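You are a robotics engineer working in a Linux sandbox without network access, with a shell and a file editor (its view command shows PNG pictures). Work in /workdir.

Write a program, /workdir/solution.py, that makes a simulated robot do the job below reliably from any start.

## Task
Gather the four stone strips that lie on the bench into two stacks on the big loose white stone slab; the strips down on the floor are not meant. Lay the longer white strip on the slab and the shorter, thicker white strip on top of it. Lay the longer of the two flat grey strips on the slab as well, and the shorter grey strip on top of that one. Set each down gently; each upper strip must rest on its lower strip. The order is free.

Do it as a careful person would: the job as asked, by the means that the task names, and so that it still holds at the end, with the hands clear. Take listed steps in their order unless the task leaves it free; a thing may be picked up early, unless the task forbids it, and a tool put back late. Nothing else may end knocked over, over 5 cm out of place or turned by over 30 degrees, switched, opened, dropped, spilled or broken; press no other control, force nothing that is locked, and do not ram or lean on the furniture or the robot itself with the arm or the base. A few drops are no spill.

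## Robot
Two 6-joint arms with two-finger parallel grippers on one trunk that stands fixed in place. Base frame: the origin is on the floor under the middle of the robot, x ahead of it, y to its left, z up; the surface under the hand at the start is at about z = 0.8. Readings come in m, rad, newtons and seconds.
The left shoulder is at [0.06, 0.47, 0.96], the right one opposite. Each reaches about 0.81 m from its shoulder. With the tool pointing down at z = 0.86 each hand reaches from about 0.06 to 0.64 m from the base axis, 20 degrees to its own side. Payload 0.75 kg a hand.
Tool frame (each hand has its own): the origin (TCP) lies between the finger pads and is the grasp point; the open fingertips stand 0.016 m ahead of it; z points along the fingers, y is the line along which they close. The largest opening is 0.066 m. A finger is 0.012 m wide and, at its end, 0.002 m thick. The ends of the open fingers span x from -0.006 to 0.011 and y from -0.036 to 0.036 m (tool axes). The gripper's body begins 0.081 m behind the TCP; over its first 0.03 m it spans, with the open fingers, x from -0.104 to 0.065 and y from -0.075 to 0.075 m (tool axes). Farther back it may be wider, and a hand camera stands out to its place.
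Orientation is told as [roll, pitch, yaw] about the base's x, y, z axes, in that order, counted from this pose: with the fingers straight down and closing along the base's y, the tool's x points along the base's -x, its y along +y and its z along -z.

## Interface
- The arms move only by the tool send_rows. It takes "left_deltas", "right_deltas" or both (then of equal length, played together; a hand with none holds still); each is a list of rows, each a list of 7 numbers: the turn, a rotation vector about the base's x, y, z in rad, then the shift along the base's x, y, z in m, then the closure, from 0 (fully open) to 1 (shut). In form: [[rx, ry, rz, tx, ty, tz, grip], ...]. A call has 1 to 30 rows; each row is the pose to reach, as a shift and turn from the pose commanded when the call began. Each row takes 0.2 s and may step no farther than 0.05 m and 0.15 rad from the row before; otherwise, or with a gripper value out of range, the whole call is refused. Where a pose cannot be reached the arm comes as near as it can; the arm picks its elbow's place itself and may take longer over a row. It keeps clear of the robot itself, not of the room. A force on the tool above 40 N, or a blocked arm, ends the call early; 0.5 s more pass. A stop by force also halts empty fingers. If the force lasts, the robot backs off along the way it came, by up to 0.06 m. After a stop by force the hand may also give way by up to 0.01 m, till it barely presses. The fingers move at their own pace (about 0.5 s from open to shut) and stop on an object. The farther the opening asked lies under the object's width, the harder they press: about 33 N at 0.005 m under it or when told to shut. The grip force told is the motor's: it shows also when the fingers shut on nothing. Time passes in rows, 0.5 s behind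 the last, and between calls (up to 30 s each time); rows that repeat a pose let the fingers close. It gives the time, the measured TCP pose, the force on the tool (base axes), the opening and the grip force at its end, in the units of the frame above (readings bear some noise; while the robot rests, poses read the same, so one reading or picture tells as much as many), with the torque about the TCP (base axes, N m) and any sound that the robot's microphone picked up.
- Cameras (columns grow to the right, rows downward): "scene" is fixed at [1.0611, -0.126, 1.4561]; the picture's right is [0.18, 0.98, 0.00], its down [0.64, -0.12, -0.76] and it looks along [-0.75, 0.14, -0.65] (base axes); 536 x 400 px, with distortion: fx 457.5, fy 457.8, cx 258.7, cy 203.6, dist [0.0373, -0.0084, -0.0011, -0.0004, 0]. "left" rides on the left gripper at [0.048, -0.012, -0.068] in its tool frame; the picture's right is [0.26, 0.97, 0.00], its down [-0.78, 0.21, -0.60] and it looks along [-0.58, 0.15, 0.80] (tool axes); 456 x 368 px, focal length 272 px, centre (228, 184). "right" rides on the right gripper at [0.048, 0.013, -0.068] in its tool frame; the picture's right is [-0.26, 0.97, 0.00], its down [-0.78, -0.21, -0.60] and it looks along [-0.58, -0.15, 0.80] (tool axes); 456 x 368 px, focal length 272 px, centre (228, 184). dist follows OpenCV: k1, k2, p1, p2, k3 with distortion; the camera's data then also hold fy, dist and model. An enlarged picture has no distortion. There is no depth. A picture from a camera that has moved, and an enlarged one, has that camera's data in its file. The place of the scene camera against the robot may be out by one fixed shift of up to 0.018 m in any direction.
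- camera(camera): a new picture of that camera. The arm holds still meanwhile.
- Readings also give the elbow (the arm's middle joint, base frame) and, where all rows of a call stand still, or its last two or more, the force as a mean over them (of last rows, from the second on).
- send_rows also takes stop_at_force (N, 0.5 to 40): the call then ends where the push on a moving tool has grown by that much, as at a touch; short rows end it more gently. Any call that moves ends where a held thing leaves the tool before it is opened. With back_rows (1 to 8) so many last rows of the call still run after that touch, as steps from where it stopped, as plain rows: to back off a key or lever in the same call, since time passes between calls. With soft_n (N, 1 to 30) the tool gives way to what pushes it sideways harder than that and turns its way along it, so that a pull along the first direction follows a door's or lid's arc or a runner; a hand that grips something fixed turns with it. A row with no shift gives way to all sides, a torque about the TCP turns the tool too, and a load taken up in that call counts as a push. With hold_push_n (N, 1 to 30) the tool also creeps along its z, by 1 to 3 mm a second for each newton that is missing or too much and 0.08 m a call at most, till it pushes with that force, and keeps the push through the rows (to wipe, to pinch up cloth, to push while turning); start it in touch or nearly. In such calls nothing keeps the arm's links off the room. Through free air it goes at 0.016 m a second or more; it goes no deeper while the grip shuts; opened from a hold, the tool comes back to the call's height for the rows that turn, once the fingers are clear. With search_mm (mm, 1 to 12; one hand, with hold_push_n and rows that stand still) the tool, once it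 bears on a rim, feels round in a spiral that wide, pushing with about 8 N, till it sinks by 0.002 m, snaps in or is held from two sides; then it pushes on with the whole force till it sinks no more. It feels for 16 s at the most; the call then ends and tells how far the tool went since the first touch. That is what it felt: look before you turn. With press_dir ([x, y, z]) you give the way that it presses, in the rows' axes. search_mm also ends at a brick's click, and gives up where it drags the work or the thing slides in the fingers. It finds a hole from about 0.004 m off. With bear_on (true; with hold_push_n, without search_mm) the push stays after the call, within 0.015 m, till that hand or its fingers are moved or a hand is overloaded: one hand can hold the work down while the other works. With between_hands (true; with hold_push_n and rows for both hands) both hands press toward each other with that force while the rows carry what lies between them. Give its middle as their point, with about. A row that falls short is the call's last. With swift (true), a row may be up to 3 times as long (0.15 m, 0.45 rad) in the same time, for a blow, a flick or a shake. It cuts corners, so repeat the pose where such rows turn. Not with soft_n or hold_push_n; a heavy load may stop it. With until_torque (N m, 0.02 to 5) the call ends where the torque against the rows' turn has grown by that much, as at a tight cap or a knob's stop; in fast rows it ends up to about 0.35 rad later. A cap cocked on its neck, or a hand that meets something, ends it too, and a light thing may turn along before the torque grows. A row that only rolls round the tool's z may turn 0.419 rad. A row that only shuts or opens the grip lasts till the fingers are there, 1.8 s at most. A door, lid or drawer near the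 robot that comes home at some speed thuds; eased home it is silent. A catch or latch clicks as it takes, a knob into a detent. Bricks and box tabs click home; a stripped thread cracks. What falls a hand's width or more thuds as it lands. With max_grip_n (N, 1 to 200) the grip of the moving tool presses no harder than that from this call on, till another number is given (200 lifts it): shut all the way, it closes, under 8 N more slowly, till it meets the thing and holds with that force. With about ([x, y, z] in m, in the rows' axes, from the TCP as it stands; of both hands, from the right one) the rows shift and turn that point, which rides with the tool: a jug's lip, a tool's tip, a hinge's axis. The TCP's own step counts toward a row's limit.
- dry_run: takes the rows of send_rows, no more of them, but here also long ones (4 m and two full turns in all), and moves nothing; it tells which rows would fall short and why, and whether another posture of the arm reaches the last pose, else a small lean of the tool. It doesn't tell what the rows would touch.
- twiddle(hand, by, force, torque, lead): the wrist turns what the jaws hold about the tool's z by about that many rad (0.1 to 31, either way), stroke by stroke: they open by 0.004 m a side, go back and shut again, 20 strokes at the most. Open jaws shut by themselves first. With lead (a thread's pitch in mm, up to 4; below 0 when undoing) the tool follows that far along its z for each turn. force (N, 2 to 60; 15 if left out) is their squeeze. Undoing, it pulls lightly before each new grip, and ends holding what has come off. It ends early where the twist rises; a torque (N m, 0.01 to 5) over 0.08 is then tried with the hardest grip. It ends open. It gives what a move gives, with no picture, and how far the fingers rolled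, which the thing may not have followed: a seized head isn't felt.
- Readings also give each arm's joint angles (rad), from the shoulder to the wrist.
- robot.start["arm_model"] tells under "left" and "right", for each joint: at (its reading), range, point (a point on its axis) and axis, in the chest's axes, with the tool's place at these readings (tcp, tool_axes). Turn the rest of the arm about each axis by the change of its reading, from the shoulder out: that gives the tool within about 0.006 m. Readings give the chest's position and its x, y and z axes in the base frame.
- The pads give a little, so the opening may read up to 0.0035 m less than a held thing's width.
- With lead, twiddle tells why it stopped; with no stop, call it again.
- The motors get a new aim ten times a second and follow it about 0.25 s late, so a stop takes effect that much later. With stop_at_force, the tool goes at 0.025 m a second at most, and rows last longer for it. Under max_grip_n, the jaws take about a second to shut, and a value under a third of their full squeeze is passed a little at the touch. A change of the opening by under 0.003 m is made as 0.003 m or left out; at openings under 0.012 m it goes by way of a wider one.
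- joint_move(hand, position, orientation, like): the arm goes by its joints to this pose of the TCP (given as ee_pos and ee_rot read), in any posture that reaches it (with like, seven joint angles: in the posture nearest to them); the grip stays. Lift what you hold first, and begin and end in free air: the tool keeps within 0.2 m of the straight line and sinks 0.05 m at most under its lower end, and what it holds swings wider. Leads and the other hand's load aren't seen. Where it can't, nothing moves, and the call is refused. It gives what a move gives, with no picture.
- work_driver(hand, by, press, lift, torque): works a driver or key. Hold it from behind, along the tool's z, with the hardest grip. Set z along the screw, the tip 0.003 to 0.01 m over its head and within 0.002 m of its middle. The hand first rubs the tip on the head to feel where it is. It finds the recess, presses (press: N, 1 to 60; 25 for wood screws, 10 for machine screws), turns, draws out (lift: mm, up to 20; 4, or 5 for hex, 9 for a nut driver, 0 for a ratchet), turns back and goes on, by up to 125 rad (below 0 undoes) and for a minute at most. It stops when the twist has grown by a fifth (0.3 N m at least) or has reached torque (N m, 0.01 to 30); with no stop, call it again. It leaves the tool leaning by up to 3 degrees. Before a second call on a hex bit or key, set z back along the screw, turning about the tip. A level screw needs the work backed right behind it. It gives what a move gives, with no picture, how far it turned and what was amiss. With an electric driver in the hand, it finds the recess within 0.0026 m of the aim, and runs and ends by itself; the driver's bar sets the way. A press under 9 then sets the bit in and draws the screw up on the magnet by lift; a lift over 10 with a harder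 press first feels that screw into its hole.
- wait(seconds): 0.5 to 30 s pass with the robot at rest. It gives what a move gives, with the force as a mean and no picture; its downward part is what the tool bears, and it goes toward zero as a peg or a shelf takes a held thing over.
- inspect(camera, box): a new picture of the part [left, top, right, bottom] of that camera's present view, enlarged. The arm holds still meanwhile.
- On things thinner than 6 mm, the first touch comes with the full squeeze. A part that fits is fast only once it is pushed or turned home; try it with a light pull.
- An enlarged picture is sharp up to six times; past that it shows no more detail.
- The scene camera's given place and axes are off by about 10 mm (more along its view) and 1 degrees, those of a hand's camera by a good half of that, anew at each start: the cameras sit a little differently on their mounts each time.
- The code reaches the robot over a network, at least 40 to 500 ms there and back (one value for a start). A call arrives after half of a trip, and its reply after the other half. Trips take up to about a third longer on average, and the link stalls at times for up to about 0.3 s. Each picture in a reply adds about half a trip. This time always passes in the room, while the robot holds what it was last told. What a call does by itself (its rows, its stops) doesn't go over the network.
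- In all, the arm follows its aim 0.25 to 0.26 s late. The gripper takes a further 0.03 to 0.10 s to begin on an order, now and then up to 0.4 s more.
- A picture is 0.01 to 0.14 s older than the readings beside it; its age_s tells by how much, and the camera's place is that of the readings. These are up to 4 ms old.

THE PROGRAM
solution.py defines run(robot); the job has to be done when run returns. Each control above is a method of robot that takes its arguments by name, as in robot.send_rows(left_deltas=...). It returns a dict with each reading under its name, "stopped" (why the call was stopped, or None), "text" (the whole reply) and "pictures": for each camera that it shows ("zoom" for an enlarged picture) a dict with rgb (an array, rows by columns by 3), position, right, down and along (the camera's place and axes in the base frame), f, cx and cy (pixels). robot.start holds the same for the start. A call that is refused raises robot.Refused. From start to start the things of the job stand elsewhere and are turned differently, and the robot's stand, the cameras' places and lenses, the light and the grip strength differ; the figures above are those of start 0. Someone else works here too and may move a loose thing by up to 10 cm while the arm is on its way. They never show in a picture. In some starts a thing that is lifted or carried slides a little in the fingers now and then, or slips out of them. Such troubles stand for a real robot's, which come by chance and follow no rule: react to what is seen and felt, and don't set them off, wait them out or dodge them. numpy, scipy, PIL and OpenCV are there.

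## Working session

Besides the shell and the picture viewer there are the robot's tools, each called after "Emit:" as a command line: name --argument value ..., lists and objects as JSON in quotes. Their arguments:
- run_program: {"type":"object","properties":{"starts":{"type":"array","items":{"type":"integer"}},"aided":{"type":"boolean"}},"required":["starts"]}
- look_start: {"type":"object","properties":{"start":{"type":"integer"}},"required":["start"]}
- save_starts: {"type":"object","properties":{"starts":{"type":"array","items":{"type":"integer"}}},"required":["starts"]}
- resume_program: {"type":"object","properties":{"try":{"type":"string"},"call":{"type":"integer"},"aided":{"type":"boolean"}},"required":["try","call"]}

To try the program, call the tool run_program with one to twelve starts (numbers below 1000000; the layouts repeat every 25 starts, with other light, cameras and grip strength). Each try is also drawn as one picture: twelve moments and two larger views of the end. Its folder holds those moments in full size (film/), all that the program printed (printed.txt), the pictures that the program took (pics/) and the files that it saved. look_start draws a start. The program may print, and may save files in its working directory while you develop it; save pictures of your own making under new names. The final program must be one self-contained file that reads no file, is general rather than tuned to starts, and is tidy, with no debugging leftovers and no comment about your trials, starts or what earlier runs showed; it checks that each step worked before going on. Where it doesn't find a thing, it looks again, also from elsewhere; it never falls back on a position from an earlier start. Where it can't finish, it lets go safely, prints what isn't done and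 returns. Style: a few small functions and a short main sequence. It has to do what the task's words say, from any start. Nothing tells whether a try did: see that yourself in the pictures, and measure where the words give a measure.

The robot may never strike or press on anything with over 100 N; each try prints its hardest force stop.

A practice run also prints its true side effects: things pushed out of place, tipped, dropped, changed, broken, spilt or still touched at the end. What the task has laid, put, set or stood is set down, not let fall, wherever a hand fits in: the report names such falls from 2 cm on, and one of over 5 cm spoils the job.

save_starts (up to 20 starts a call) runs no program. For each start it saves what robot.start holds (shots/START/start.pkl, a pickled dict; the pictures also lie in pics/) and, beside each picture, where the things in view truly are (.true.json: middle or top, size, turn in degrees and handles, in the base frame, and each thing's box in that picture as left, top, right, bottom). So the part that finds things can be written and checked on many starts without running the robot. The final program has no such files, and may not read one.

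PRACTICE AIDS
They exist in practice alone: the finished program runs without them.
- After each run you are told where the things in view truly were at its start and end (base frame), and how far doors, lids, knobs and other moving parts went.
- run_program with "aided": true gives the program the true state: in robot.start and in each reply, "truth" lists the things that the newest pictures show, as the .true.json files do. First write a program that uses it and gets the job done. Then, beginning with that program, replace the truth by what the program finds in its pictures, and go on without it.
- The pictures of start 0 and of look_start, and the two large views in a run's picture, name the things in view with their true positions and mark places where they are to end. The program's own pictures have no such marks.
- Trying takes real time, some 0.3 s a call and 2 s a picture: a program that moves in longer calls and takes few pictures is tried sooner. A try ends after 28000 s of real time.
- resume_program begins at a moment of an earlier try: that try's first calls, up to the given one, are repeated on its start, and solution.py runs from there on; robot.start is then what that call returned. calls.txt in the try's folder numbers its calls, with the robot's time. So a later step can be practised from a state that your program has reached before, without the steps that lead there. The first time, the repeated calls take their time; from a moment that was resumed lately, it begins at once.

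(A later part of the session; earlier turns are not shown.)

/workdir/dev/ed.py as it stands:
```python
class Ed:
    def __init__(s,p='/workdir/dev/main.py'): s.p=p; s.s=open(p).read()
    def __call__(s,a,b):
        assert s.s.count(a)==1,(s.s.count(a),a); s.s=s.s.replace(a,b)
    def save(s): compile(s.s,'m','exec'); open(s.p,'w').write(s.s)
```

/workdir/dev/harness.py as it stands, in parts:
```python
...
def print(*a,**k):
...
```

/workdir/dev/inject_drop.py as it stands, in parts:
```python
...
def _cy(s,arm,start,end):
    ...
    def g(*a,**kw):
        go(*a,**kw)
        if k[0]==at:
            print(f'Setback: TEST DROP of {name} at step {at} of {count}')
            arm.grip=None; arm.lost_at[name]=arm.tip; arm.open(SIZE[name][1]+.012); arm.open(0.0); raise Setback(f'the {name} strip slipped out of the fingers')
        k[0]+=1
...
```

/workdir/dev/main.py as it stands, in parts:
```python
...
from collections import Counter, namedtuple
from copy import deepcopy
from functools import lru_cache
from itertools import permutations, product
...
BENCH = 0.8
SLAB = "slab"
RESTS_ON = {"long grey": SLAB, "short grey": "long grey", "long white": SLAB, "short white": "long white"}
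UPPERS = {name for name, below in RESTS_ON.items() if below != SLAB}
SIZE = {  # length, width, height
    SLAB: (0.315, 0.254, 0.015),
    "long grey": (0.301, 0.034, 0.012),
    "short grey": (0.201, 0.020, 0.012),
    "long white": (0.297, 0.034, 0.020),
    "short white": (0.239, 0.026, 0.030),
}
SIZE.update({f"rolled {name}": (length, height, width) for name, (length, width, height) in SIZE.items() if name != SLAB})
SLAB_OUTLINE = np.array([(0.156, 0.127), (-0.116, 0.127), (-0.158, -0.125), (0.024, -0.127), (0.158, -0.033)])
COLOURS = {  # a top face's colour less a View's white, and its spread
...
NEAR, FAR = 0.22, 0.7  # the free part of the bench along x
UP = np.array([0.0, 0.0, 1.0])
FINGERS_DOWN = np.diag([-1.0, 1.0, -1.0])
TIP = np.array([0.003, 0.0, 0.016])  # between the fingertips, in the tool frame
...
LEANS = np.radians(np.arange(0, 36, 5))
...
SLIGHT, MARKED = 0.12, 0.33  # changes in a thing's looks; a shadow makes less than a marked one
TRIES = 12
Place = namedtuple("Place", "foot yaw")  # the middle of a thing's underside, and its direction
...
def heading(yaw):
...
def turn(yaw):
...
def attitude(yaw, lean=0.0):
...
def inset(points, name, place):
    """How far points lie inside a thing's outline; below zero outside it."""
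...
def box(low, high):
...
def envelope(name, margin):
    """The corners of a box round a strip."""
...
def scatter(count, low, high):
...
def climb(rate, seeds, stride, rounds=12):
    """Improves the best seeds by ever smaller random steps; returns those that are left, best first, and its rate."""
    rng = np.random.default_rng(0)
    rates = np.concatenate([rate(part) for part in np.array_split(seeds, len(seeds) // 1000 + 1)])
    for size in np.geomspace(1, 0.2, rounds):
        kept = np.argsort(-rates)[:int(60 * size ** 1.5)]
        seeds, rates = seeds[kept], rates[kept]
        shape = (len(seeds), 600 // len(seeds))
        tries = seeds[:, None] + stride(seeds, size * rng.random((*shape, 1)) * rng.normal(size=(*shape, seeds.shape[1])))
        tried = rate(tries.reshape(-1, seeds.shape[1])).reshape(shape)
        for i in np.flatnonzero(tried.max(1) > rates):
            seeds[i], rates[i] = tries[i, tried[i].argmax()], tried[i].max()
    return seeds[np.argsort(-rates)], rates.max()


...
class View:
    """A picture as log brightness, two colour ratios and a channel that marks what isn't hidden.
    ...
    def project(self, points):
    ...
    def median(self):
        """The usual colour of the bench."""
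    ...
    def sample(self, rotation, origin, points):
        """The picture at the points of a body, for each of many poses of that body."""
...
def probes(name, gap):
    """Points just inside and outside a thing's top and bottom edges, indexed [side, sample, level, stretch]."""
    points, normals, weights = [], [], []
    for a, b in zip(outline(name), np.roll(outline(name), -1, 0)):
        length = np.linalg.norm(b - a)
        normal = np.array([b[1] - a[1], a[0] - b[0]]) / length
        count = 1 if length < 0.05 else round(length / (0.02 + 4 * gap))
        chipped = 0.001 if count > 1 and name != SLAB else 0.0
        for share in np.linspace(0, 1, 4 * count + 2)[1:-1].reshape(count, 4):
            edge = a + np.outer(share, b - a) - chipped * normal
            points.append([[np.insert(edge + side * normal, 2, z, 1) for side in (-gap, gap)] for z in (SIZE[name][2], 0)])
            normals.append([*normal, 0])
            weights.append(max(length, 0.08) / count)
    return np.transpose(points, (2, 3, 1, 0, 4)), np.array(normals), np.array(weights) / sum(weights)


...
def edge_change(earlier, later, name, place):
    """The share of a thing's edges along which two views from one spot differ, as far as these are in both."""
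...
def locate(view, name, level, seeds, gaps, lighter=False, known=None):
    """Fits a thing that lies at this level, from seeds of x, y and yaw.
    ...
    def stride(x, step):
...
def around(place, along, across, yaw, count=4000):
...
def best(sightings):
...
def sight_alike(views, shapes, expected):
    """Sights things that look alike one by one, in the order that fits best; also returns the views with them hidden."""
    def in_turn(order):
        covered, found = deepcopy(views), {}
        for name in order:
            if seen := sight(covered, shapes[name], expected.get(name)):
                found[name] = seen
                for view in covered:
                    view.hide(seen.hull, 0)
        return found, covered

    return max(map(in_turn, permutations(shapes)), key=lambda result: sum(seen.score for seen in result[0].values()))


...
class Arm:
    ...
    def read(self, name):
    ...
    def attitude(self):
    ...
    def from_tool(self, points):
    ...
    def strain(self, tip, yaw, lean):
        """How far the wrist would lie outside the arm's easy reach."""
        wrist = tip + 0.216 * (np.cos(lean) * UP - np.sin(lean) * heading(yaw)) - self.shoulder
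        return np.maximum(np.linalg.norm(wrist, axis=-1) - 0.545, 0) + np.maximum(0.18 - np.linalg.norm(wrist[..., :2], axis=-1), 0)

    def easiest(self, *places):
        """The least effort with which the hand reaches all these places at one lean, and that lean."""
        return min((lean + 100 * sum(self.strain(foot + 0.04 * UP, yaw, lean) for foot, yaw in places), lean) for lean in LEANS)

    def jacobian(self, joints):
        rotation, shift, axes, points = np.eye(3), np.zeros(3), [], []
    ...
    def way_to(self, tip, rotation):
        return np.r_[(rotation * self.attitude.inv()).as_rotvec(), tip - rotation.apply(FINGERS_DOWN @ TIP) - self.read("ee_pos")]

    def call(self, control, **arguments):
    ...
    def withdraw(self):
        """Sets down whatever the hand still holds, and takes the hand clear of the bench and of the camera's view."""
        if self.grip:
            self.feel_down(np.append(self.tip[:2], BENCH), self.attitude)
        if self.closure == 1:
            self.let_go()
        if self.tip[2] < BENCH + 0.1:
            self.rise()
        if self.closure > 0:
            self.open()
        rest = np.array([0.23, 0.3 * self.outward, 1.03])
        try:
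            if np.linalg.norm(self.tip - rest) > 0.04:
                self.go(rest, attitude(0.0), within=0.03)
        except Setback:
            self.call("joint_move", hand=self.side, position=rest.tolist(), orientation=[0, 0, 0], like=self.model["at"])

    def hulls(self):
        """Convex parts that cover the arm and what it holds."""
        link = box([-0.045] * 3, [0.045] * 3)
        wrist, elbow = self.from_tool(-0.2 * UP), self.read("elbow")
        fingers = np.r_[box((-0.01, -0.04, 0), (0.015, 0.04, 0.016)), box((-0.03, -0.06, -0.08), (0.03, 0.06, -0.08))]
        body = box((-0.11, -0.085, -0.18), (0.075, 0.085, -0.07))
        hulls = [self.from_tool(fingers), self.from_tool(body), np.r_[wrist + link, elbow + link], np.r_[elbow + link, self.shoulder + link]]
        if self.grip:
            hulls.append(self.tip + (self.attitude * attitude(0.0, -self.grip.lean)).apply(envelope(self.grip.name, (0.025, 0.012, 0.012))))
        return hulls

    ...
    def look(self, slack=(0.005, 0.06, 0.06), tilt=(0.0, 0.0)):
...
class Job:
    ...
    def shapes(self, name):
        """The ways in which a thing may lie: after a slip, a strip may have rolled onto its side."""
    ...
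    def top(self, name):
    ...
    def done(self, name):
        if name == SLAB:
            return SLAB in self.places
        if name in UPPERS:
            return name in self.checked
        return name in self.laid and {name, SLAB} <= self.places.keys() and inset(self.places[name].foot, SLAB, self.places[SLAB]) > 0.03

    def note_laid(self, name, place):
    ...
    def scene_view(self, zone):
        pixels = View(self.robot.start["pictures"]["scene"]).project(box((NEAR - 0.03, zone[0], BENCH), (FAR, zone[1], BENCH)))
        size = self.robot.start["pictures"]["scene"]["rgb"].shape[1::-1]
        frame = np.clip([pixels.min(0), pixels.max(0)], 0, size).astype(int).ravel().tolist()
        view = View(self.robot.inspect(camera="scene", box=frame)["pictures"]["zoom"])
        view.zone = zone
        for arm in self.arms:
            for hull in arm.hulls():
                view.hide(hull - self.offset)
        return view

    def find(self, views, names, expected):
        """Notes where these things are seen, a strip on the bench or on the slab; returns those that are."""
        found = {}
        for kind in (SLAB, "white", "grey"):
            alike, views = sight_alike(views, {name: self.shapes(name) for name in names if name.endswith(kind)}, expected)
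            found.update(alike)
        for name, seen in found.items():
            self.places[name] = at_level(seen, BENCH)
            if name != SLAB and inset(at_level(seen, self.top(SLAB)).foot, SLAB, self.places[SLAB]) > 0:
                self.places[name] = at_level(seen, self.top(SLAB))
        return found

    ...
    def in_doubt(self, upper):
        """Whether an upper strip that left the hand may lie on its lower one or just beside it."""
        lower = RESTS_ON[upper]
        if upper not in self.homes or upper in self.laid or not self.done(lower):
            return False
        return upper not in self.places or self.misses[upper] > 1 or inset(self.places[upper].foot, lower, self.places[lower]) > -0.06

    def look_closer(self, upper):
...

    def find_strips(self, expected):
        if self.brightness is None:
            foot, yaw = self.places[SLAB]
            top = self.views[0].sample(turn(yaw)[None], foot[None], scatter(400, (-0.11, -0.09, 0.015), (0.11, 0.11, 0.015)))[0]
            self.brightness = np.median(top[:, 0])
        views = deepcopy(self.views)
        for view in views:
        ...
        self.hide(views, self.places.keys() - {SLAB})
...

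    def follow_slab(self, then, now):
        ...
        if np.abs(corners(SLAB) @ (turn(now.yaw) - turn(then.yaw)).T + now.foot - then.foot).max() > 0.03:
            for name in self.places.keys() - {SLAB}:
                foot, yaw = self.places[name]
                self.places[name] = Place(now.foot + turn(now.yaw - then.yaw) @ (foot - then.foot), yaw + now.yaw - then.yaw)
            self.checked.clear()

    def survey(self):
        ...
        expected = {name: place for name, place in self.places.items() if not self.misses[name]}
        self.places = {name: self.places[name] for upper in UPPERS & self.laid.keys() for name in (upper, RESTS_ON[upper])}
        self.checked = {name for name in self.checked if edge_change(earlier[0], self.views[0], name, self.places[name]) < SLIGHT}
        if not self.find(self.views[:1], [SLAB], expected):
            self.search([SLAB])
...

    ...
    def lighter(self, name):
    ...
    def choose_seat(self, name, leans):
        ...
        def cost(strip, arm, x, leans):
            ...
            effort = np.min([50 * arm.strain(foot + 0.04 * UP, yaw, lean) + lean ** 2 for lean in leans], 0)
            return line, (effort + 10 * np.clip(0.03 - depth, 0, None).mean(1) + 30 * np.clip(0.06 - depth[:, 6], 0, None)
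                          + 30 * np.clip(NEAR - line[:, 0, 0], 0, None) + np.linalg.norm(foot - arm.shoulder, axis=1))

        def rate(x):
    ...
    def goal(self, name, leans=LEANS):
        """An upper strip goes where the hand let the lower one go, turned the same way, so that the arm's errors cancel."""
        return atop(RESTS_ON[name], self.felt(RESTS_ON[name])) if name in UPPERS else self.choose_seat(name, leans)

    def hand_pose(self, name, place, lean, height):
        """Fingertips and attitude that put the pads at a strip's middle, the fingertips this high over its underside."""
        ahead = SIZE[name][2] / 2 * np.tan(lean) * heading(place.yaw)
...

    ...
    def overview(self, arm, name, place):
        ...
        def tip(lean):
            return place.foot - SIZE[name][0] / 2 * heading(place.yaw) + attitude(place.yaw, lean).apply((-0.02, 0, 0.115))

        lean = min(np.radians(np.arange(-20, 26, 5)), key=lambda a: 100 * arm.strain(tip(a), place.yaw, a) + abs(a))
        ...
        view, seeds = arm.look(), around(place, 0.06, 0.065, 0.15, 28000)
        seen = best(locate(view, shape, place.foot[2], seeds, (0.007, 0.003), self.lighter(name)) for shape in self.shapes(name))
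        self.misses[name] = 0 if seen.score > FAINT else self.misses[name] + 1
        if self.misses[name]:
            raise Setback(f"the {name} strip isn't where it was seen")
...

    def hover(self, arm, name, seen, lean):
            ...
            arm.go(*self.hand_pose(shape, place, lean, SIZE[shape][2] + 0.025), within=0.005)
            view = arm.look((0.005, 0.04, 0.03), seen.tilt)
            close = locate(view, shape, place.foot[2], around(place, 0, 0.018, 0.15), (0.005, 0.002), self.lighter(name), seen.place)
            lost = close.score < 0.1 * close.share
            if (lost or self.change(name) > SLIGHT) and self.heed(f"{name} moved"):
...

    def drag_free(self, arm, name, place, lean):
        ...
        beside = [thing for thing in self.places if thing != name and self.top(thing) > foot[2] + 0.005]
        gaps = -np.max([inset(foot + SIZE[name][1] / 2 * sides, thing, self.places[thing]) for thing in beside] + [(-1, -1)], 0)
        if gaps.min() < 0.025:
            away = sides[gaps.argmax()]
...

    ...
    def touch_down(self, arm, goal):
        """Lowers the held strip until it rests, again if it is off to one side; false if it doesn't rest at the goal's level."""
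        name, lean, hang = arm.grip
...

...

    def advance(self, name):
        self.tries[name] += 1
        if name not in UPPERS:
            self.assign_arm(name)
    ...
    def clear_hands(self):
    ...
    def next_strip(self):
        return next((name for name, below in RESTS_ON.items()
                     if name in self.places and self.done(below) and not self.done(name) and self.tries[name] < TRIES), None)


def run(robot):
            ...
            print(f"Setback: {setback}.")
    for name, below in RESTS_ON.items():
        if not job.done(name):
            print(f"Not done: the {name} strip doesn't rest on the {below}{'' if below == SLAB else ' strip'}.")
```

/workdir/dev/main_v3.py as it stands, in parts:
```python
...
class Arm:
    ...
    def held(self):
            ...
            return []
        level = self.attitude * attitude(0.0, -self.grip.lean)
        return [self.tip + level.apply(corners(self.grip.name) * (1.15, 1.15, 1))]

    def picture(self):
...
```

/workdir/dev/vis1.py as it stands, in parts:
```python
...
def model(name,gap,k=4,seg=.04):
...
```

```bash
cd /workdir/dev; python3 - <<'E'
from ed import Ed
rep=Ed()
rep('''SIZE.update({f"rolled {name}": (length, height, width) for name, (length, width, height) in SIZE.items() if name != SLAB})''',
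'''SIZE.update({f"rolled {name}": (length, height, width)
             for name, (length, width, height) in SIZE.items() if name != SLAB})''')
rep('''        tries = seeds[:, None] + stride(seeds, size * rng.random((*shape, 1)) * rng.normal(size=(*shape, seeds.shape[1])))
''','''        steps = size * rng.random((*shape, 1)) * rng.normal(size=(*shape, seeds.shape[1]))
        tries = seeds[:, None] + stride(seeds, steps)
''')
rep('''            points.append([[np.insert(edge + side * normal, 2, z, 1) for side in (-gap, gap)] for z in (SIZE[name][2], 0)])
''','''            points.append([[np.insert(edge + side * normal, 2, z, 1) for side in (-gap, gap)]
                           for z in (SIZE[name][2], 0)])
''')
rep('in the order that fits best; also returns the views with them hidden."""','in the order that fits best; also returns views that hide them."""')
rep('''        return np.maximum(np.linalg.norm(wrist, axis=-1) - 0.545, 0) + np.maximum(0.18 - np.linalg.norm(wrist[..., :2], axis=-1), 0)
''','''        too_far = np.linalg.norm(wrist, axis=-1) - 0.545
        too_near = 0.18 - np.linalg.norm(wrist[..., :2], axis=-1)
        return np.maximum(too_far, 0) + np.maximum(too_near, 0)
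''')
rep('''        return min((lean + 100 * sum(self.strain(foot + 0.04 * UP, yaw, lean) for foot, yaw in places), lean) for lean in LEANS)
''','''        return min((lean + 100 * sum(self.strain(foot + 0.04 * UP, yaw, lean) for foot, yaw in places), lean)
                   for lean in LEANS)
''')
rep('''        return np.r_[(rotation * self.attitude.inv()).as_rotvec(), tip - rotation.apply(FINGERS_DOWN @ TIP) - self.read("ee_pos")]
''','''        shift = tip - rotation.apply(FINGERS_DOWN @ TIP) - self.read("ee_pos")
        return np.r_[(rotation * self.attitude.inv()).as_rotvec(), shift]
''')
rep('''            self.call("joint_move", hand=self.side, position=rest.tolist(), orientation=[0, 0, 0], like=self.model["at"])
''','''            self.call("joint_move", hand=self.side, position=rest.tolist(), orientation=[0, 0, 0],
                      like=self.model["at"])
''')
rep('''        hulls = [self.from_tool(fingers), self.from_tool(body), np.r_[wrist + link, elbow + link], np.r_[elbow + link, self.shoulder + link]]
''','''        hulls = [self.from_tool(fingers), self.from_tool(body),
                 np.r_[wrist + link, elbow + link], np.r_[elbow + link, self.shoulder + link]]
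''')
rep('''            hulls.append(self.tip + (self.attitude * attitude(0.0, -self.grip.lean)).apply(envelope(self.grip.name, (0.025, 0.012, 0.012))))
''','''            level = self.attitude * attitude(0.0, -self.grip.lean)
            hulls.append(self.tip + level.apply(envelope(self.grip.name, (0.025, 0.012, 0.012))))
''')
rep('''        return name in self.laid and {name, SLAB} <= self.places.keys() and inset(self.places[name].foot, SLAB, self.places[SLAB]) > 0.03
''','''        seen = {name, SLAB} <= self.places.keys()
        return name in self.laid and seen and inset(self.places[name].foot, SLAB, self.places[SLAB]) > 0.03
''')
rep('''        pixels = View(self.robot.start["pictures"]["scene"]).project(box((NEAR - 0.03, zone[0], BENCH), (FAR, zone[1], BENCH)))
        size = self.robot.start["pictures"]["scene"]["rgb"].shape[1::-1]
        frame = np.clip([pixels.min(0), pixels.max(0)], 0, size).astype(int).ravel().tolist()
''','''        """A new, enlarged picture of one stretch of the bench, with the arms hidden."""
        whole = self.robot.start["pictures"]["scene"]
        pixels = View(whole).project(box((NEAR - 0.03, zone[0], BENCH), (FAR, zone[1], BENCH)))
        frame = np.clip([pixels.min(0), pixels.max(0)], 0, whole["rgb"].shape[1::-1]).astype(int).ravel().tolist()
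''')
rep('''            alike, views = sight_alike(views, {name: self.shapes(name) for name in names if name.endswith(kind)}, expected)
''','''            shapes = {name: self.shapes(name) for name in names if name.endswith(kind)}
            alike, views = sight_alike(views, shapes, expected)
''')
rep('''        return upper not in self.places or self.misses[upper] > 1 or inset(self.places[upper].foot, lower, self.places[lower]) > -0.06
''','''        lost = upper not in self.places or self.misses[upper] > 1
        return lost or inset(self.places[upper].foot, lower, self.places[lower]) > -0.06
''')
rep('''    def find_strips(self, expected):
''','''    def find_strips(self, expected):
        """Finds the strips that aren't stacked, going by the slab's brightness; the hands look for any that don't show."""
'''.replace("Finds the strips that aren't stacked, going by the slab's brightness; the hands look for any that don't show.","Finds the strips that aren't stacked yet; the hands look for any that the scene camera doesn't show."))
rep('''            top = self.views[0].sample(turn(yaw)[None], foot[None], scatter(400, (-0.11, -0.09, 0.015), (0.11, 0.11, 0.015)))[0]
            self.brightness = np.median(top[:, 0])
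''','''            top = scatter(400, (-0.11, -0.09, 0.015), (0.11, 0.11, 0.015))
            self.brightness = np.median(self.views[0].sample(turn(yaw)[None], foot[None], top)[0, :, 0])
''')
rep('''            for name in self.places.keys() - {SLAB}:
                foot, yaw = self.places[name]
                self.places[name] = Place(now.foot + turn(now.yaw - then.yaw) @ (foot - then.foot), yaw + now.yaw - then.yaw)
''','''            turned = now.yaw - then.yaw
            for name in self.places.keys() - {SLAB}:
                foot, yaw = self.places[name]
                self.places[name] = Place(now.foot + turn(turned) @ (foot - then.foot), yaw + turned)
''')
rep('''        self.places = {name: self.places[name] for upper in UPPERS & self.laid.keys() for name in (upper, RESTS_ON[upper])}
        self.checked = {name for name in self.checked if edge_change(earlier[0], self.views[0], name, self.places[name]) < SLIGHT}
''','''        stacked = [name for upper in UPPERS & self.laid.keys() for name in (upper, RESTS_ON[upper])]
        self.places = {name: self.places[name] for name in stacked}
        self.checked = {name for name in self.checked
                        if edge_change(earlier[0], self.views[0], name, self.places[name]) < SLIGHT}
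''')
rep('''            return line, (effort + 10 * np.clip(0.03 - depth, 0, None).mean(1) + 30 * np.clip(0.06 - depth[:, 6], 0, None)
                          + 30 * np.clip(NEAR - line[:, 0, 0], 0, None) + np.linalg.norm(foot - arm.shoulder, axis=1))
''','''            overhang = 10 * np.clip(0.03 - depth, 0, None).mean(1) + 30 * np.clip(0.06 - depth[:, 6], 0, None)
            too_near = 30 * np.clip(NEAR - line[:, 0, 0], 0, None)
            return line, effort + overhang + too_near + np.linalg.norm(foot - arm.shoulder, axis=1)
''')
rep('''"""An upper strip goes where the hand let the lower one go, turned the same way, so that the arm's errors cancel."""''','''"""An upper strip goes just where the hand let the lower one go, so that the arm's errors cancel."""''')
rep('''"""Fingertips and attitude that put the pads at a strip's middle, the fingertips this high over its underside."""''','''"""Fingertips and attitude that put the pads at a strip's middle, the tips this high over its underside."""''')
rep('''            return place.foot - SIZE[name][0] / 2 * heading(place.yaw) + attitude(place.yaw, lean).apply((-0.02, 0, 0.115))
''','''            near_end = place.foot - SIZE[name][0] / 2 * heading(place.yaw)
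            return near_end + attitude(place.yaw, lean).apply((-0.02, 0, 0.115))
''')
rep('''        seen = best(locate(view, shape, place.foot[2], seeds, (0.007, 0.003), self.lighter(name)) for shape in self.shapes(name))
''','''        seen = best(locate(view, shape, place.foot[2], seeds, (0.007, 0.003), self.lighter(name))
                    for shape in self.shapes(name))
''')
rep('''            view = arm.look((0.005, 0.04, 0.03), seen.tilt)
            close = locate(view, shape, place.foot[2], around(place, 0, 0.018, 0.15), (0.005, 0.002), self.lighter(name), seen.place)
''','''            view, seeds = arm.look((0.005, 0.04, 0.03), seen.tilt), around(place, 0, 0.018, 0.15)
            close = locate(view, shape, place.foot[2], seeds, (0.005, 0.002), self.lighter(name), seen.place)
''')
rep('''        gaps = -np.max([inset(foot + SIZE[name][1] / 2 * sides, thing, self.places[thing]) for thing in beside] + [(-1, -1)], 0)
''','''        flanks = foot + SIZE[name][1] / 2 * sides
        gaps = -np.max([inset(flanks, thing, self.places[thing]) for thing in beside] + [(-1, -1)], 0)
''')
rep('''again if it is off to one side; false if it doesn't rest at the goal's level."""''','''again if it is off to one side; false if it rests too high or low."""''')
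rep('''        return next((name for name, below in RESTS_ON.items()
                     if name in self.places and self.done(below) and not self.done(name) and self.tries[name] < TRIES), None)
''','''        due = [name for name, below in RESTS_ON.items() if self.done(below) and not self.done(name)]
        return next((name for name in due if name in self.places and self.tries[name] < TRIES), None)

    def report(self):
        for name, below in RESTS_ON.items():
            if not self.done(name):
                print(f"Not done: the {name} strip doesn't rest on the {below}{'' if below == SLAB else ' strip'}.")
''')
rep('''    for name, below in RESTS_ON.items():
        if not job.done(name):
            print(f"Not done: the {name} strip doesn't rest on the {below}{'' if below == SLAB else ' strip'}.")
''','''    else:
        with suppress(Setback):
            job.clear_hands()
    job.report()
''')
rep("from copy import deepcopy\n","from contextlib import suppress\nfrom copy import deepcopy\n")
rep('''    def advance(self, name):
''','''    def advance(self, name):
        """Takes the next step with a strip: lays it, or checks it if it is an upper one that has been laid."""
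''')
rep.save()
E
awk 'length>120 {print FNR": "length}' main.py; wc -l main.py; tail -45 main.py; (cat main.py harness.py inject_drop.py; echo "SALT=3; FROM=0.4; WHICH=set(RESTS_ON)") | sed 's/arm.lost_at\[name\]/s.lost_at[name]/' > ../solution.py
```

```text
980 main.py
        self.forget(upper)
        self.misses[upper] += 1
        raise Setback(f"the {upper} strip isn't on the {RESTS_ON[upper]} strip")

    def advance(self, name):
        """Takes the next step with a strip: lays it, or checks it if it is an upper one that has been laid."""
        self.tries[name] += 1
        if name not in UPPERS:
            self.assign_arm(name)
        if name in UPPERS and name in self.laid:
            self.check(name)
        else:
            self.lay(name)

    def clear_hands(self):
        for arm in self.arms:
            arm.withdraw()
            if arm.mount is None:
                arm.find_mount()

    def next_strip(self):
        due = [name for name, below in RESTS_ON.items() if self.done(below) and not self.done(name)]
        return next((name for name in due if name in self.places and self.tries[name] < TRIES), None)

    def report(self):
        for name, below in RESTS_ON.items():
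            if not self.done(name):
                print(f"Not done: the {name} strip doesn't rest on the {below}{'' if below == SLAB else ' strip'}.")


def run(robot):
    job = Job(robot)
    for _ in range(5 * TRIES):
        try:
            job.clear_hands()
            job.survey()
            if not job.next_strip():
                break
            job.advance(job.next_strip())
        except Setback as setback:
            print(f"Setback: {setback}.")
    else:
        with suppress(Setback):
            job.clear_hands()
    job.report()
```

```bash
cd /workdir/dev; cp main.py main_v14.py; cp main.py ../solution.py; grep -ciE "truth|pickle|open\('|TEST" ../solution.py
```

```text
0
```

Emit:
run_program --starts '[20,21,22,23,24,238,239,240,241,1007,1012,1035]'

```text
start 20: the program ran to its end; ended at 391 s after 223 calls; force stops 0; side effects: none; picture: runs/041_start20/film.png
truly, at the start (base frame, m): stone strip middle [0.43, 0.256, 0.81], turned 178.0 degrees; white stone slab middle [0.481, -0.01, 0.807], turned 175.0 degrees; stone strip middle [0.44, 0.376, 0.815], turned -39.0 degrees; broken stone strip middle [0.528, -0.217, 0.806], turned -173.0 degrees; broken stone strip middle [0.606, -0.365, 0.806], turned 170.0 degrees; spanner middle [0.715, 0.15, 0.804], turned 94.0 degrees; rubber stamp middle [0.5, -0.49, 0.839], turned 90.0 degrees; bench scale tare button middle [0.784, 0.095, 0.819], slid to -0.0 (shut 0.0, open 0.002); batch card middle [0.77, -0.15, 0.801], turned 90.0 degrees; ink pad middle [0.64, -0.46, 0.808], turned 90.0 degrees
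truly, at the end (base frame, m): stone strip middle [0.464, 0.038, 0.825], turned -171.0 degrees; white stone slab middle [0.481, -0.01, 0.807], turned 175.0 degrees; stone strip middle [0.466, 0.037, 0.85], turned 7.0 degrees; broken stone strip middle [0.449, -0.062, 0.821], turned -172.0 degrees; broken stone strip middle [0.446, -0.062, 0.833], turned -171.0 degrees; rubber stamp middle [0.5, -0.49, 0.839], turned 90.0 degrees
truly, parts that move: bench scale tare button slides from 0 (shut) to 2 (open) mm: -0 at the start, -0 to -0 on the way, -0 at the end
Setback: the long grey strip has been moved.

start 21: the program ran to its end; ended at 345 s after 206 calls; force stops 0; side effects: none; picture: runs/041_start21/film.png
truly, at the start (base frame, m): stone strip middle [0.404, 0.286, 0.81], turned 4.0 degrees; white stone slab middle [0.405, 0.045, 0.807], turned -27.0 degrees; stone strip middle [0.38, 0.475, 0.815], turned -48.0 degrees; broken stone strip middle [0.481, -0.21, 0.806], turned -169.0 degrees; broken stone strip middle [0.383, -0.342, 0.806], turned -180.0 degrees; spanner middle [0.665, 0.15, 0.804], turned 94.0 degrees; batch card middle [0.72, -0.15, 0.801], turned 90.0 degrees; rubber stamp middle [0.45, -0.49, 0.839], turned 90.0 degrees
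truly, at the end (base frame, m): stone strip middle [0.412, 0.08, 0.825], turned 2.0 degrees; white stone slab middle [0.405, 0.045, 0.807], turned -26.0 degrees; stone strip middle [0.419, 0.081, 0.85], turned 3.0 degrees; broken stone strip middle [0.374, -0.009, 0.821], turned 178.0 degrees; broken stone strip middle [0.372, -0.009, 0.833], turned -180.0 degrees; rubber stamp middle [0.45, -0.49, 0.839], turned 90.0 degrees
truly, parts that move: bench scale tare button slides from 0 (shut) to 2 (open) mm: -0 at the start, -0 to -0 on the way, -0 at the end; spray bottle trigger turns from 0 (shut) to 20 (open) degrees: -0 at the start, -0 to -0 on the way, -0 at the end

start 22: the program ran to its end; ended at 366 s after 227 calls; force stops 0; side effects: none; picture: runs/041_start22/film.png
truly, at the start (base frame, m): stone strip middle [0.463, 0.245, 0.81], turned -11.0 degrees; white stone slab middle [0.416, 0.007, 0.807], turned 156.0 degrees; stone strip middle [0.42, 0.358, 0.815], turned 14.0 degrees; broken stone strip middle [0.413, -0.245, 0.806], turned -1.0 degrees; broken stone strip middle [0.397, -0.363, 0.806], turned 43.0 degrees; batch card middle [0.72, -0.15, 0.801], turned 90.0 degrees; rubber stamp middle [0.45, -0.49, 0.839], turned 90.0 degrees; spanner middle [0.665, 0.15, 0.804], turned 94.0 degrees
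truly, at the end (base frame, m): stone strip middle [0.412, 0.054, 0.825], turned -3.0 degrees; white stone slab middle [0.416, 0.007, 0.807], turned 156.0 degrees; stone strip middle [0.414, 0.053, 0.85], turned -4.0 degrees; broken stone strip middle [0.373, -0.045, 0.821], turned -4.0 degrees; broken stone strip middle [0.379, -0.045, 0.833], turned -5.0 degrees; rubber stamp middle [0.45, -0.49, 0.839], turned 90.0 degrees
truly, parts that move: bench scale tare button slides from 0 (shut) to 2 (open) mm: -0 at the start, -0 to -0 on the way, -0 at the end
Setback: the long grey strip has been moved.

start 23: the program ran to its end; ended at 421 s after 212 calls; force stops 0; side effects: none; picture: runs/041_start23/film.png
truly, at the start (base frame, m): stone strip middle [0.473, 0.194, 0.81], turned -162.0 degrees; white stone slab middle [0.38, -0.048, 0.807], turned 6.0 degrees; stone strip middle [0.426, 0.43, 0.815], turned 80.0 degrees; broken stone strip middle [0.373, -0.278, 0.806], turned 7.0 degrees; broken stone strip middle [0.327, -0.396, 0.806], turned 24.0 degrees; rubber stamp middle [0.45, -0.54, 0.839], turned 90.0 degrees; spanner middle [0.665, 0.1, 0.804], turned 94.0 degrees; batch card middle [0.72, -0.2, 0.801], turned 90.0 degrees
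truly, at the end (base frame, m): stone strip middle [0.352, 0.02, 0.825], turned -162.0 degrees; white stone slab middle [0.38, -0.048, 0.807], turned 6.0 degrees; stone strip middle [0.358, 0.022, 0.85], turned 17.0 degrees; broken stone strip middle [0.375, -0.102, 0.821], turned 21.0 degrees; broken stone strip middle [0.372, -0.103, 0.833], turned 21.0 degrees; rubber stamp middle [0.45, -0.54, 0.839], turned 90.0 degrees
truly, parts that move: bench scale tare button slides from 0 (shut) to 2 (open) mm: -0 at the start, -0 to -0 on the way, -0 at the end

start 24: the program ran to its end; ended at 405 s after 211 calls; force stops 0; side effects: none; picture: runs/041_start24/film.png
truly, at the start (base frame, m): stone strip middle [0.45, 0.3, 0.81], turned -180.0 degrees; white stone slab middle [0.446, 0.06, 0.807], turned 3.0 degrees; stone strip middle [0.515, 0.394, 0.815], turned 155.0 degrees; broken stone strip middle [0.389, -0.173, 0.806], turned 11.0 degrees; broken stone strip middle [0.568, -0.284, 0.806], turned 176.0 degrees; spanner middle [0.665, 0.2, 0.804], turned 94.0 degrees
truly, at the end (base frame, m): stone strip middle [0.446, 0.104, 0.825], turned -150.0 degrees; white stone slab middle [0.446, 0.06, 0.807], turned 3.0 degrees; stone strip middle [0.448, 0.106, 0.85], turned -150.0 degrees; broken stone strip middle [0.41, -0.024, 0.821], turned 28.0 degrees; broken stone strip middle [0.408, -0.025, 0.833], turned -152.0 degrees; rubber stamp middle [0.45, -0.44, 0.839], turned 90.0 degrees
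truly, parts that move: bench scale tare button slides from 0 (shut) to 2 (open) mm: -0 at the start, -0 to -0 on the way, -0 at the end

start 238: the program ran to its end; ended at 364 s after 211 calls; force stops 0; side effects: none; picture: runs/041_start238/film.png
truly, at the start (base frame, m): stone strip middle [0.356, 0.327, 0.81], turned 175.0 degrees; white stone slab middle [0.375, 0.102, 0.807], turned -10.0 degrees; stone strip middle [0.412, 0.441, 0.815], turned 12.0 degrees; broken stone strip middle [0.434, -0.182, 0.806], turned -167.0 degrees; broken stone strip middle [0.321, -0.289, 0.806], turned -160.0 degrees; spanner middle [0.615, 0.2, 0.804], turned 94.0 degrees; bench scale tare button middle [0.684, 0.145, 0.819], slid to -0.0 (shut 0.0, open 0.002); spray bottle middle [0.73, 0.39, 0.935], turned -100.0 degrees; marble offcut middle [0.701, 0.027, 0.805], turned 64.0 degrees
truly, at the end (base frame, m): stone strip middle [0.374, 0.135, 0.825], turned -163.0 degrees; white stone slab middle [0.375, 0.101, 0.807], turned -10.0 degrees; stone strip middle [0.375, 0.137, 0.85], turned 17.0 degrees; broken stone strip middle [0.357, 0.027, 0.821], turned -167.0 degrees; broken stone strip middle [0.355, 0.028, 0.833], turned -167.0 degrees; rubber stamp middle [0.4, -0.44, 0.839], turned 90.0 degrees; ink pad middle [0.54, -0.41, 0.808], turned 90.0 degrees
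truly, parts that move: bench scale tare button slides from 0 (shut) to 2 (open) mm: -0 at the start, -0 to -0 on the way, -0 at the end

start 239: the program ran to its end; ended at 346 s after 218 calls; force stops 0; side effects: none; picture: runs/041_start239/film.png
truly, at the start (base frame, m): stone strip middle [0.447, 0.231, 0.81], turned 173.0 degrees; white stone slab middle [0.394, -0.061, 0.807], turned 1.0 degrees; stone strip middle [0.368, 0.324, 0.815], turned 165.0 degrees; broken stone strip middle [0.393, -0.272, 0.806], turned 4.0 degrees; broken stone strip middle [0.382, -0.426, 0.806], turned -146.0 degrees; rubber stamp middle [0.45, -0.54, 0.839], turned 90.0 degrees; spanner middle [0.665, 0.1, 0.804], turned 94.0 degrees; batch card middle [0.72, -0.2, 0.801], turned 90.0 degrees; ink pad middle [0.59, -0.51, 0.808], turned 90.0 degrees; bench scale tare button middle [0.734, 0.045, 0.819], slid to -0.0 (shut 0.0, open 0.002)
truly, at the end (base frame, m): stone strip middle [0.386, 0.013, 0.825], turned 155.0 degrees; white stone slab middle [0.395, -0.061, 0.807], turned 1.0 degrees; stone strip middle [0.384, 0.011, 0.85], turned 155.0 degrees; broken stone strip middle [0.386, -0.099, 0.821], turned -19.0 degrees; broken stone strip middle [0.384, -0.097, 0.833], turned 159.0 degrees; rubber stamp middle [0.45, -0.54, 0.839], turned 90.0 degrees
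truly, parts that move: bench scale tare button slides from 0 (shut) to 2 (open) mm: -0 at the start, -0 to -0 on the way, -0 at the end
Setback: the long grey strip has been moved.

start 240: the program ran to its end; ended at 370 s after 204 calls; force stops 0; side effects: none; picture: runs/041_start240/film.png
truly, at the start (base frame, m): stone strip middle [0.389, 0.321, 0.81], turned -166.0 degrees; white stone slab middle [0.432, 0.117, 0.807], turned 178.0 degrees; stone strip middle [0.457, 0.414, 0.815], turned 179.0 degrees; broken stone strip middle [0.402, -0.174, 0.806], turned -5.0 degrees; broken stone strip middle [0.358, -0.297, 0.806], turned -176.0 degrees; rubber stamp middle [0.45, -0.44, 0.839], turned 90.0 degrees; batch card middle [0.72, -0.1, 0.801], turned 90.0 degrees; spanner middle [0.665, 0.2, 0.804], turned 94.0 degrees; ink pad middle [0.59, -0.41, 0.808], turned 90.0 degrees
truly, at the end (base frame, m): stone strip middle [0.425, 0.19, 0.825], turned -153.0 degrees; white stone slab middle [0.432, 0.117, 0.807], turned 178.0 degrees; stone strip middle [0.424, 0.189, 0.85], turned -154.0 degrees; broken stone strip middle [0.386, 0.07, 0.821], turned 27.0 degrees; broken stone strip middle [0.388, 0.074, 0.833], turned -153.0 degrees; rubber stamp middle [0.45, -0.44, 0.839], turned 90.0 degrees
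truly, parts that move: bench scale tare button slides from 0 (shut) to 2 (open) mm: -0 at the start, -0 to -0 on the way, -0 at the end

start 241: the program ran to its end; ended at 403 s after 240 calls; force stops 0; side effects: none; picture: runs/041_start241/film.png
truly, at the start (base frame, m): stone strip middle [0.52, 0.292, 0.81], turned -4.0 degrees; white stone slab middle [0.496, 0.08, 0.807], turned -14.0 degrees; stone strip middle [0.408, 0.442, 0.815], turned -43.0 degrees; broken stone strip middle [0.58, -0.161, 0.806], turned 2.0 degrees; broken stone strip middle [0.428, -0.309, 0.806], turned -80.0 degrees; rubber stamp middle [0.5, -0.44, 0.839], turned 90.0 degrees
truly, at the end (base frame, m): stone strip middle [0.465, 0.134, 0.825], turned 20.0 degrees; white stone slab middle [0.496, 0.08, 0.807], turned -14.0 degrees; stone strip middle [0.467, 0.133, 0.85], turned 20.0 degrees; broken stone strip middle [0.412, 0.034, 0.821], turned 15.0 degrees; broken stone strip middle [0.421, 0.039, 0.833], turned -164.0 degrees; rubber stamp middle [0.5, -0.44, 0.839], turned 90.0 degrees
truly, parts that move: bench scale tare button slides from 0 (shut) to 2 (open) mm: -0 at the start, -0 to -0 on the way, -0 at the end
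Setback: the long white strip has been moved.

start 1007: the program ran to its end; ended at 377 s after 214 calls; force stops 0; side effects: none; picture: runs/041_start1007/film.png
truly, at the start (base frame, m): stone strip middle [0.382, 0.296, 0.81], turned -174.0 degrees; white stone slab middle [0.356, 0.064, 0.807], turned 81.0 degrees; stone strip middle [0.343, 0.475, 0.815], turned -148.0 degrees; broken stone strip middle [0.499, -0.172, 0.806], turned -10.0 degrees; broken stone strip middle [0.361, -0.363, 0.806], turned -60.0 degrees; spanner middle [0.665, 0.2, 0.804], turned 94.0 degrees; bench scale tare button middle [0.734, 0.145, 0.819], slid to -0.0 (shut 0.0, open 0.002); rubber stamp middle [0.45, -0.44, 0.839], turned 90.0 degrees; batch card middle [0.72, -0.1, 0.801], turned 90.0 degrees; spray bottle middle [0.78, 0.39, 0.935], turned -100.0 degrees; finished tile middle [0.59, 0.56, 0.805], turned 91.0 degrees
truly, at the end (base frame, m): stone strip middle [0.317, 0.102, 0.825], turned -130.0 degrees; white stone slab middle [0.356, 0.064, 0.807], turned 81.0 degrees; stone strip middle [0.314, 0.099, 0.85], turned -129.0 degrees; broken stone strip middle [0.357, 0.015, 0.821], turned 49.0 degrees; broken stone strip middle [0.358, 0.018, 0.833], turned -131.0 degrees; rubber stamp middle [0.45, -0.44, 0.839], turned 90.0 degrees
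truly, parts that move: bench scale tare button slides from 0 (shut) to 2 (open) mm: -0 at the start, -0 to -0 on the way, -0 at the end

start 1012: the program ran to its end; ended at 326 s after 193 calls; force stops 0; side effects: none; picture: runs/041_start1012/film.png
truly, at the start (base frame, m): stone strip middle [0.393, 0.185, 0.81], turned 1.0 degrees; white stone slab middle [0.391, -0.02, 0.807], turned -7.0 degrees; stone strip middle [0.517, 0.335, 0.815], turned 174.0 degrees; broken stone strip middle [0.377, -0.227, 0.806], turned -168.0 degrees; broken stone strip middle [0.358, -0.343, 0.806], turned -17.0 degrees; spanner middle [0.665, 0.15, 0.804], turned 94.0 degrees; rubber stamp middle [0.45, -0.49, 0.839], turned 90.0 degrees; batch card middle [0.72, -0.15, 0.801], turned 90.0 degrees; bench scale tare button middle [0.734, 0.095, 0.819], slid to -0.0 (shut 0.0, open 0.002)
truly, at the end (base frame, m): stone strip middle [0.39, 0.04, 0.825], turned 8.0 degrees; white stone slab middle [0.391, -0.02, 0.807], turned -7.0 degrees; stone strip middle [0.386, 0.039, 0.85], turned -172.0 degrees; broken stone strip middle [0.375, -0.082, 0.821], turned -168.0 degrees; broken stone strip middle [0.374, -0.081, 0.833], turned 12.0 degrees; rubber stamp middle [0.45, -0.49, 0.839], turned 90.0 degrees
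truly, parts that move: bench scale tare button slides from 0 (shut) to 2 (open) mm: -0 at the start, -0 to -0 on the way, -0 at the end; spray bottle trigger turns from 0 (shut) to 20 (open) degrees: -0 at the start, -0 to -0 on the way, -0 at the end

start 1035: the program ran to its end; ended at 358 s after 213 calls; force stops 0; side effects: none; picture: runs/041_start1035/film.png
truly, at the start (base frame, m): stone strip middle [0.503, 0.229, 0.81], turned -2.0 degrees; white stone slab middle [0.45, 0.017, 0.807], turned 5.0 degrees; stone strip middle [0.403, 0.349, 0.815], turned 161.0 degrees; broken stone strip middle [0.532, -0.216, 0.806], turned -170.0 degrees; broken stone strip middle [0.435, -0.305, 0.806], turned 166.0 degrees; grease-spotted tile middle [0.42, 0.7, 0.805], turned 90.0 degrees; scored tile middle [0.64, 0.67, 0.805], turned 87.0 degrees; slurry-stained tile middle [0.64, 0.83, 0.805], turned 92.0 degrees; green belt button middle [0.63, 0.99, 0.882], slid to -0.0 (shut 0.0, open 0.005)
truly, at the end (base frame, m): stone strip middle [0.434, 0.08, 0.825], turned 22.0 degrees; white stone slab middle [0.45, 0.017, 0.807], turned 5.0 degrees; stone strip middle [0.434, 0.079, 0.85], turned -159.0 degrees; broken stone strip middle [0.427, -0.039, 0.821], turned -156.0 degrees; broken stone strip middle [0.432, -0.036, 0.833], turned -155.0 degrees; rubber stamp middle [0.5, -0.49, 0.839], turned 90.0 degrees
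truly, parts that move: green belt button slides from 0 (shut) to 5 (open) mm: -0 at the start, -0 to -0 on the way, -0 at the end; bench scale tare button slides from 0 (shut) to 2 (open) mm: -0 at the start, -0 to -0 on the way, -0 at the end
```

```bash
cd /workdir; ls runs/041_start20/film | tail -4; python3 - <<'E'
import glob,cv2,numpy as np
ims=[]
for s in (20,21,22,23,24,238,239,240,241,1007,1012,1035):
    fs=sorted(f for f in glob.glob(f'runs/041_start{s}/film/*') if f.endswith(('png','jpg')))
    im=cv2.imread(fs[-1]); h,w=im.shape[:2]
    im=cv2.resize(im[int(.12*h):int(.82*h),int(.18*w):int(.85*w)],(450,350),interpolation=cv2.INTER_CUBIC)
    cv2.putText(im,str(s),(8,24),0,.8,(0,255,255),2); ims.append(im)
cv2.imwrite('/tmp/ends.png',np.vstack([np.hstack(ims[i:i+4]) for i in (0,4,8)]))
E
```

```text
08_228s.png
09_284s.png
10_339s.png
11_391s.png
```

View /tmp/ends.png

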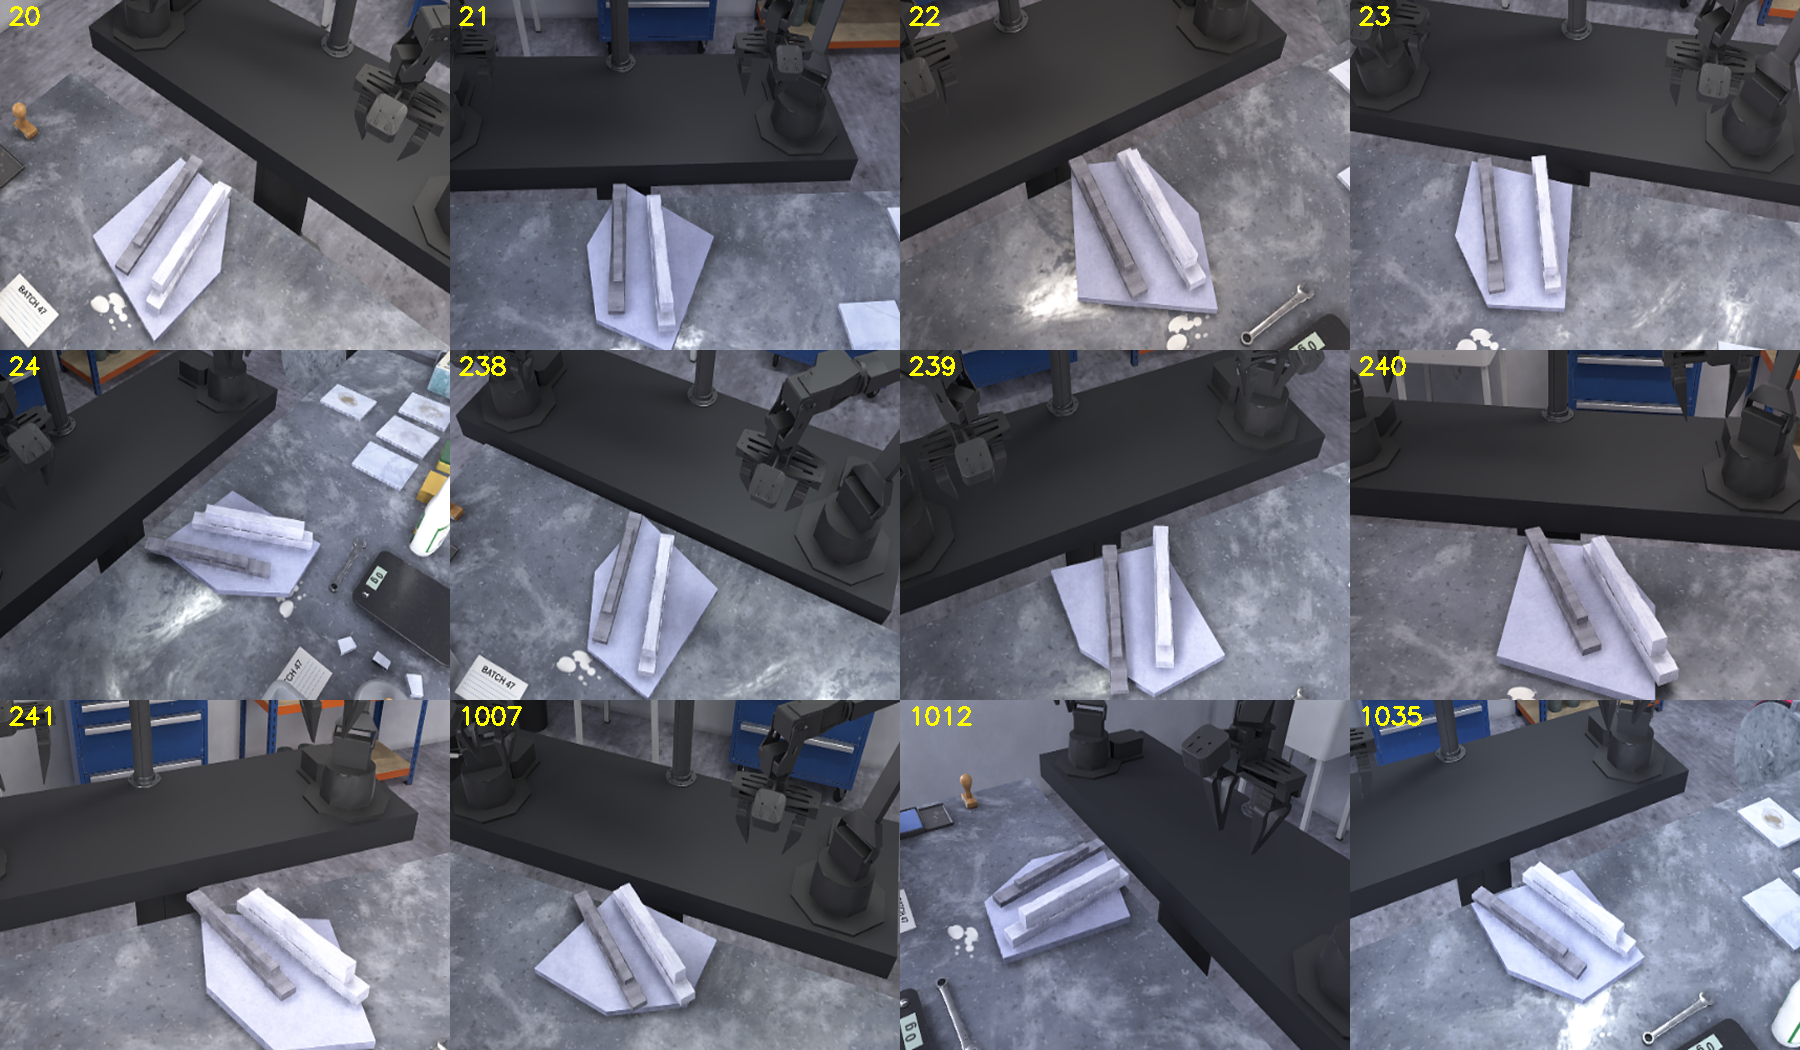

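```bash
cd /workdir/dev; (cat main.py harness.py inject_drop.py; echo "SALT=2; FROM=0.4; WHICH=set(RESTS_ON)") > ../solution.py
```

```text
(no output)
```

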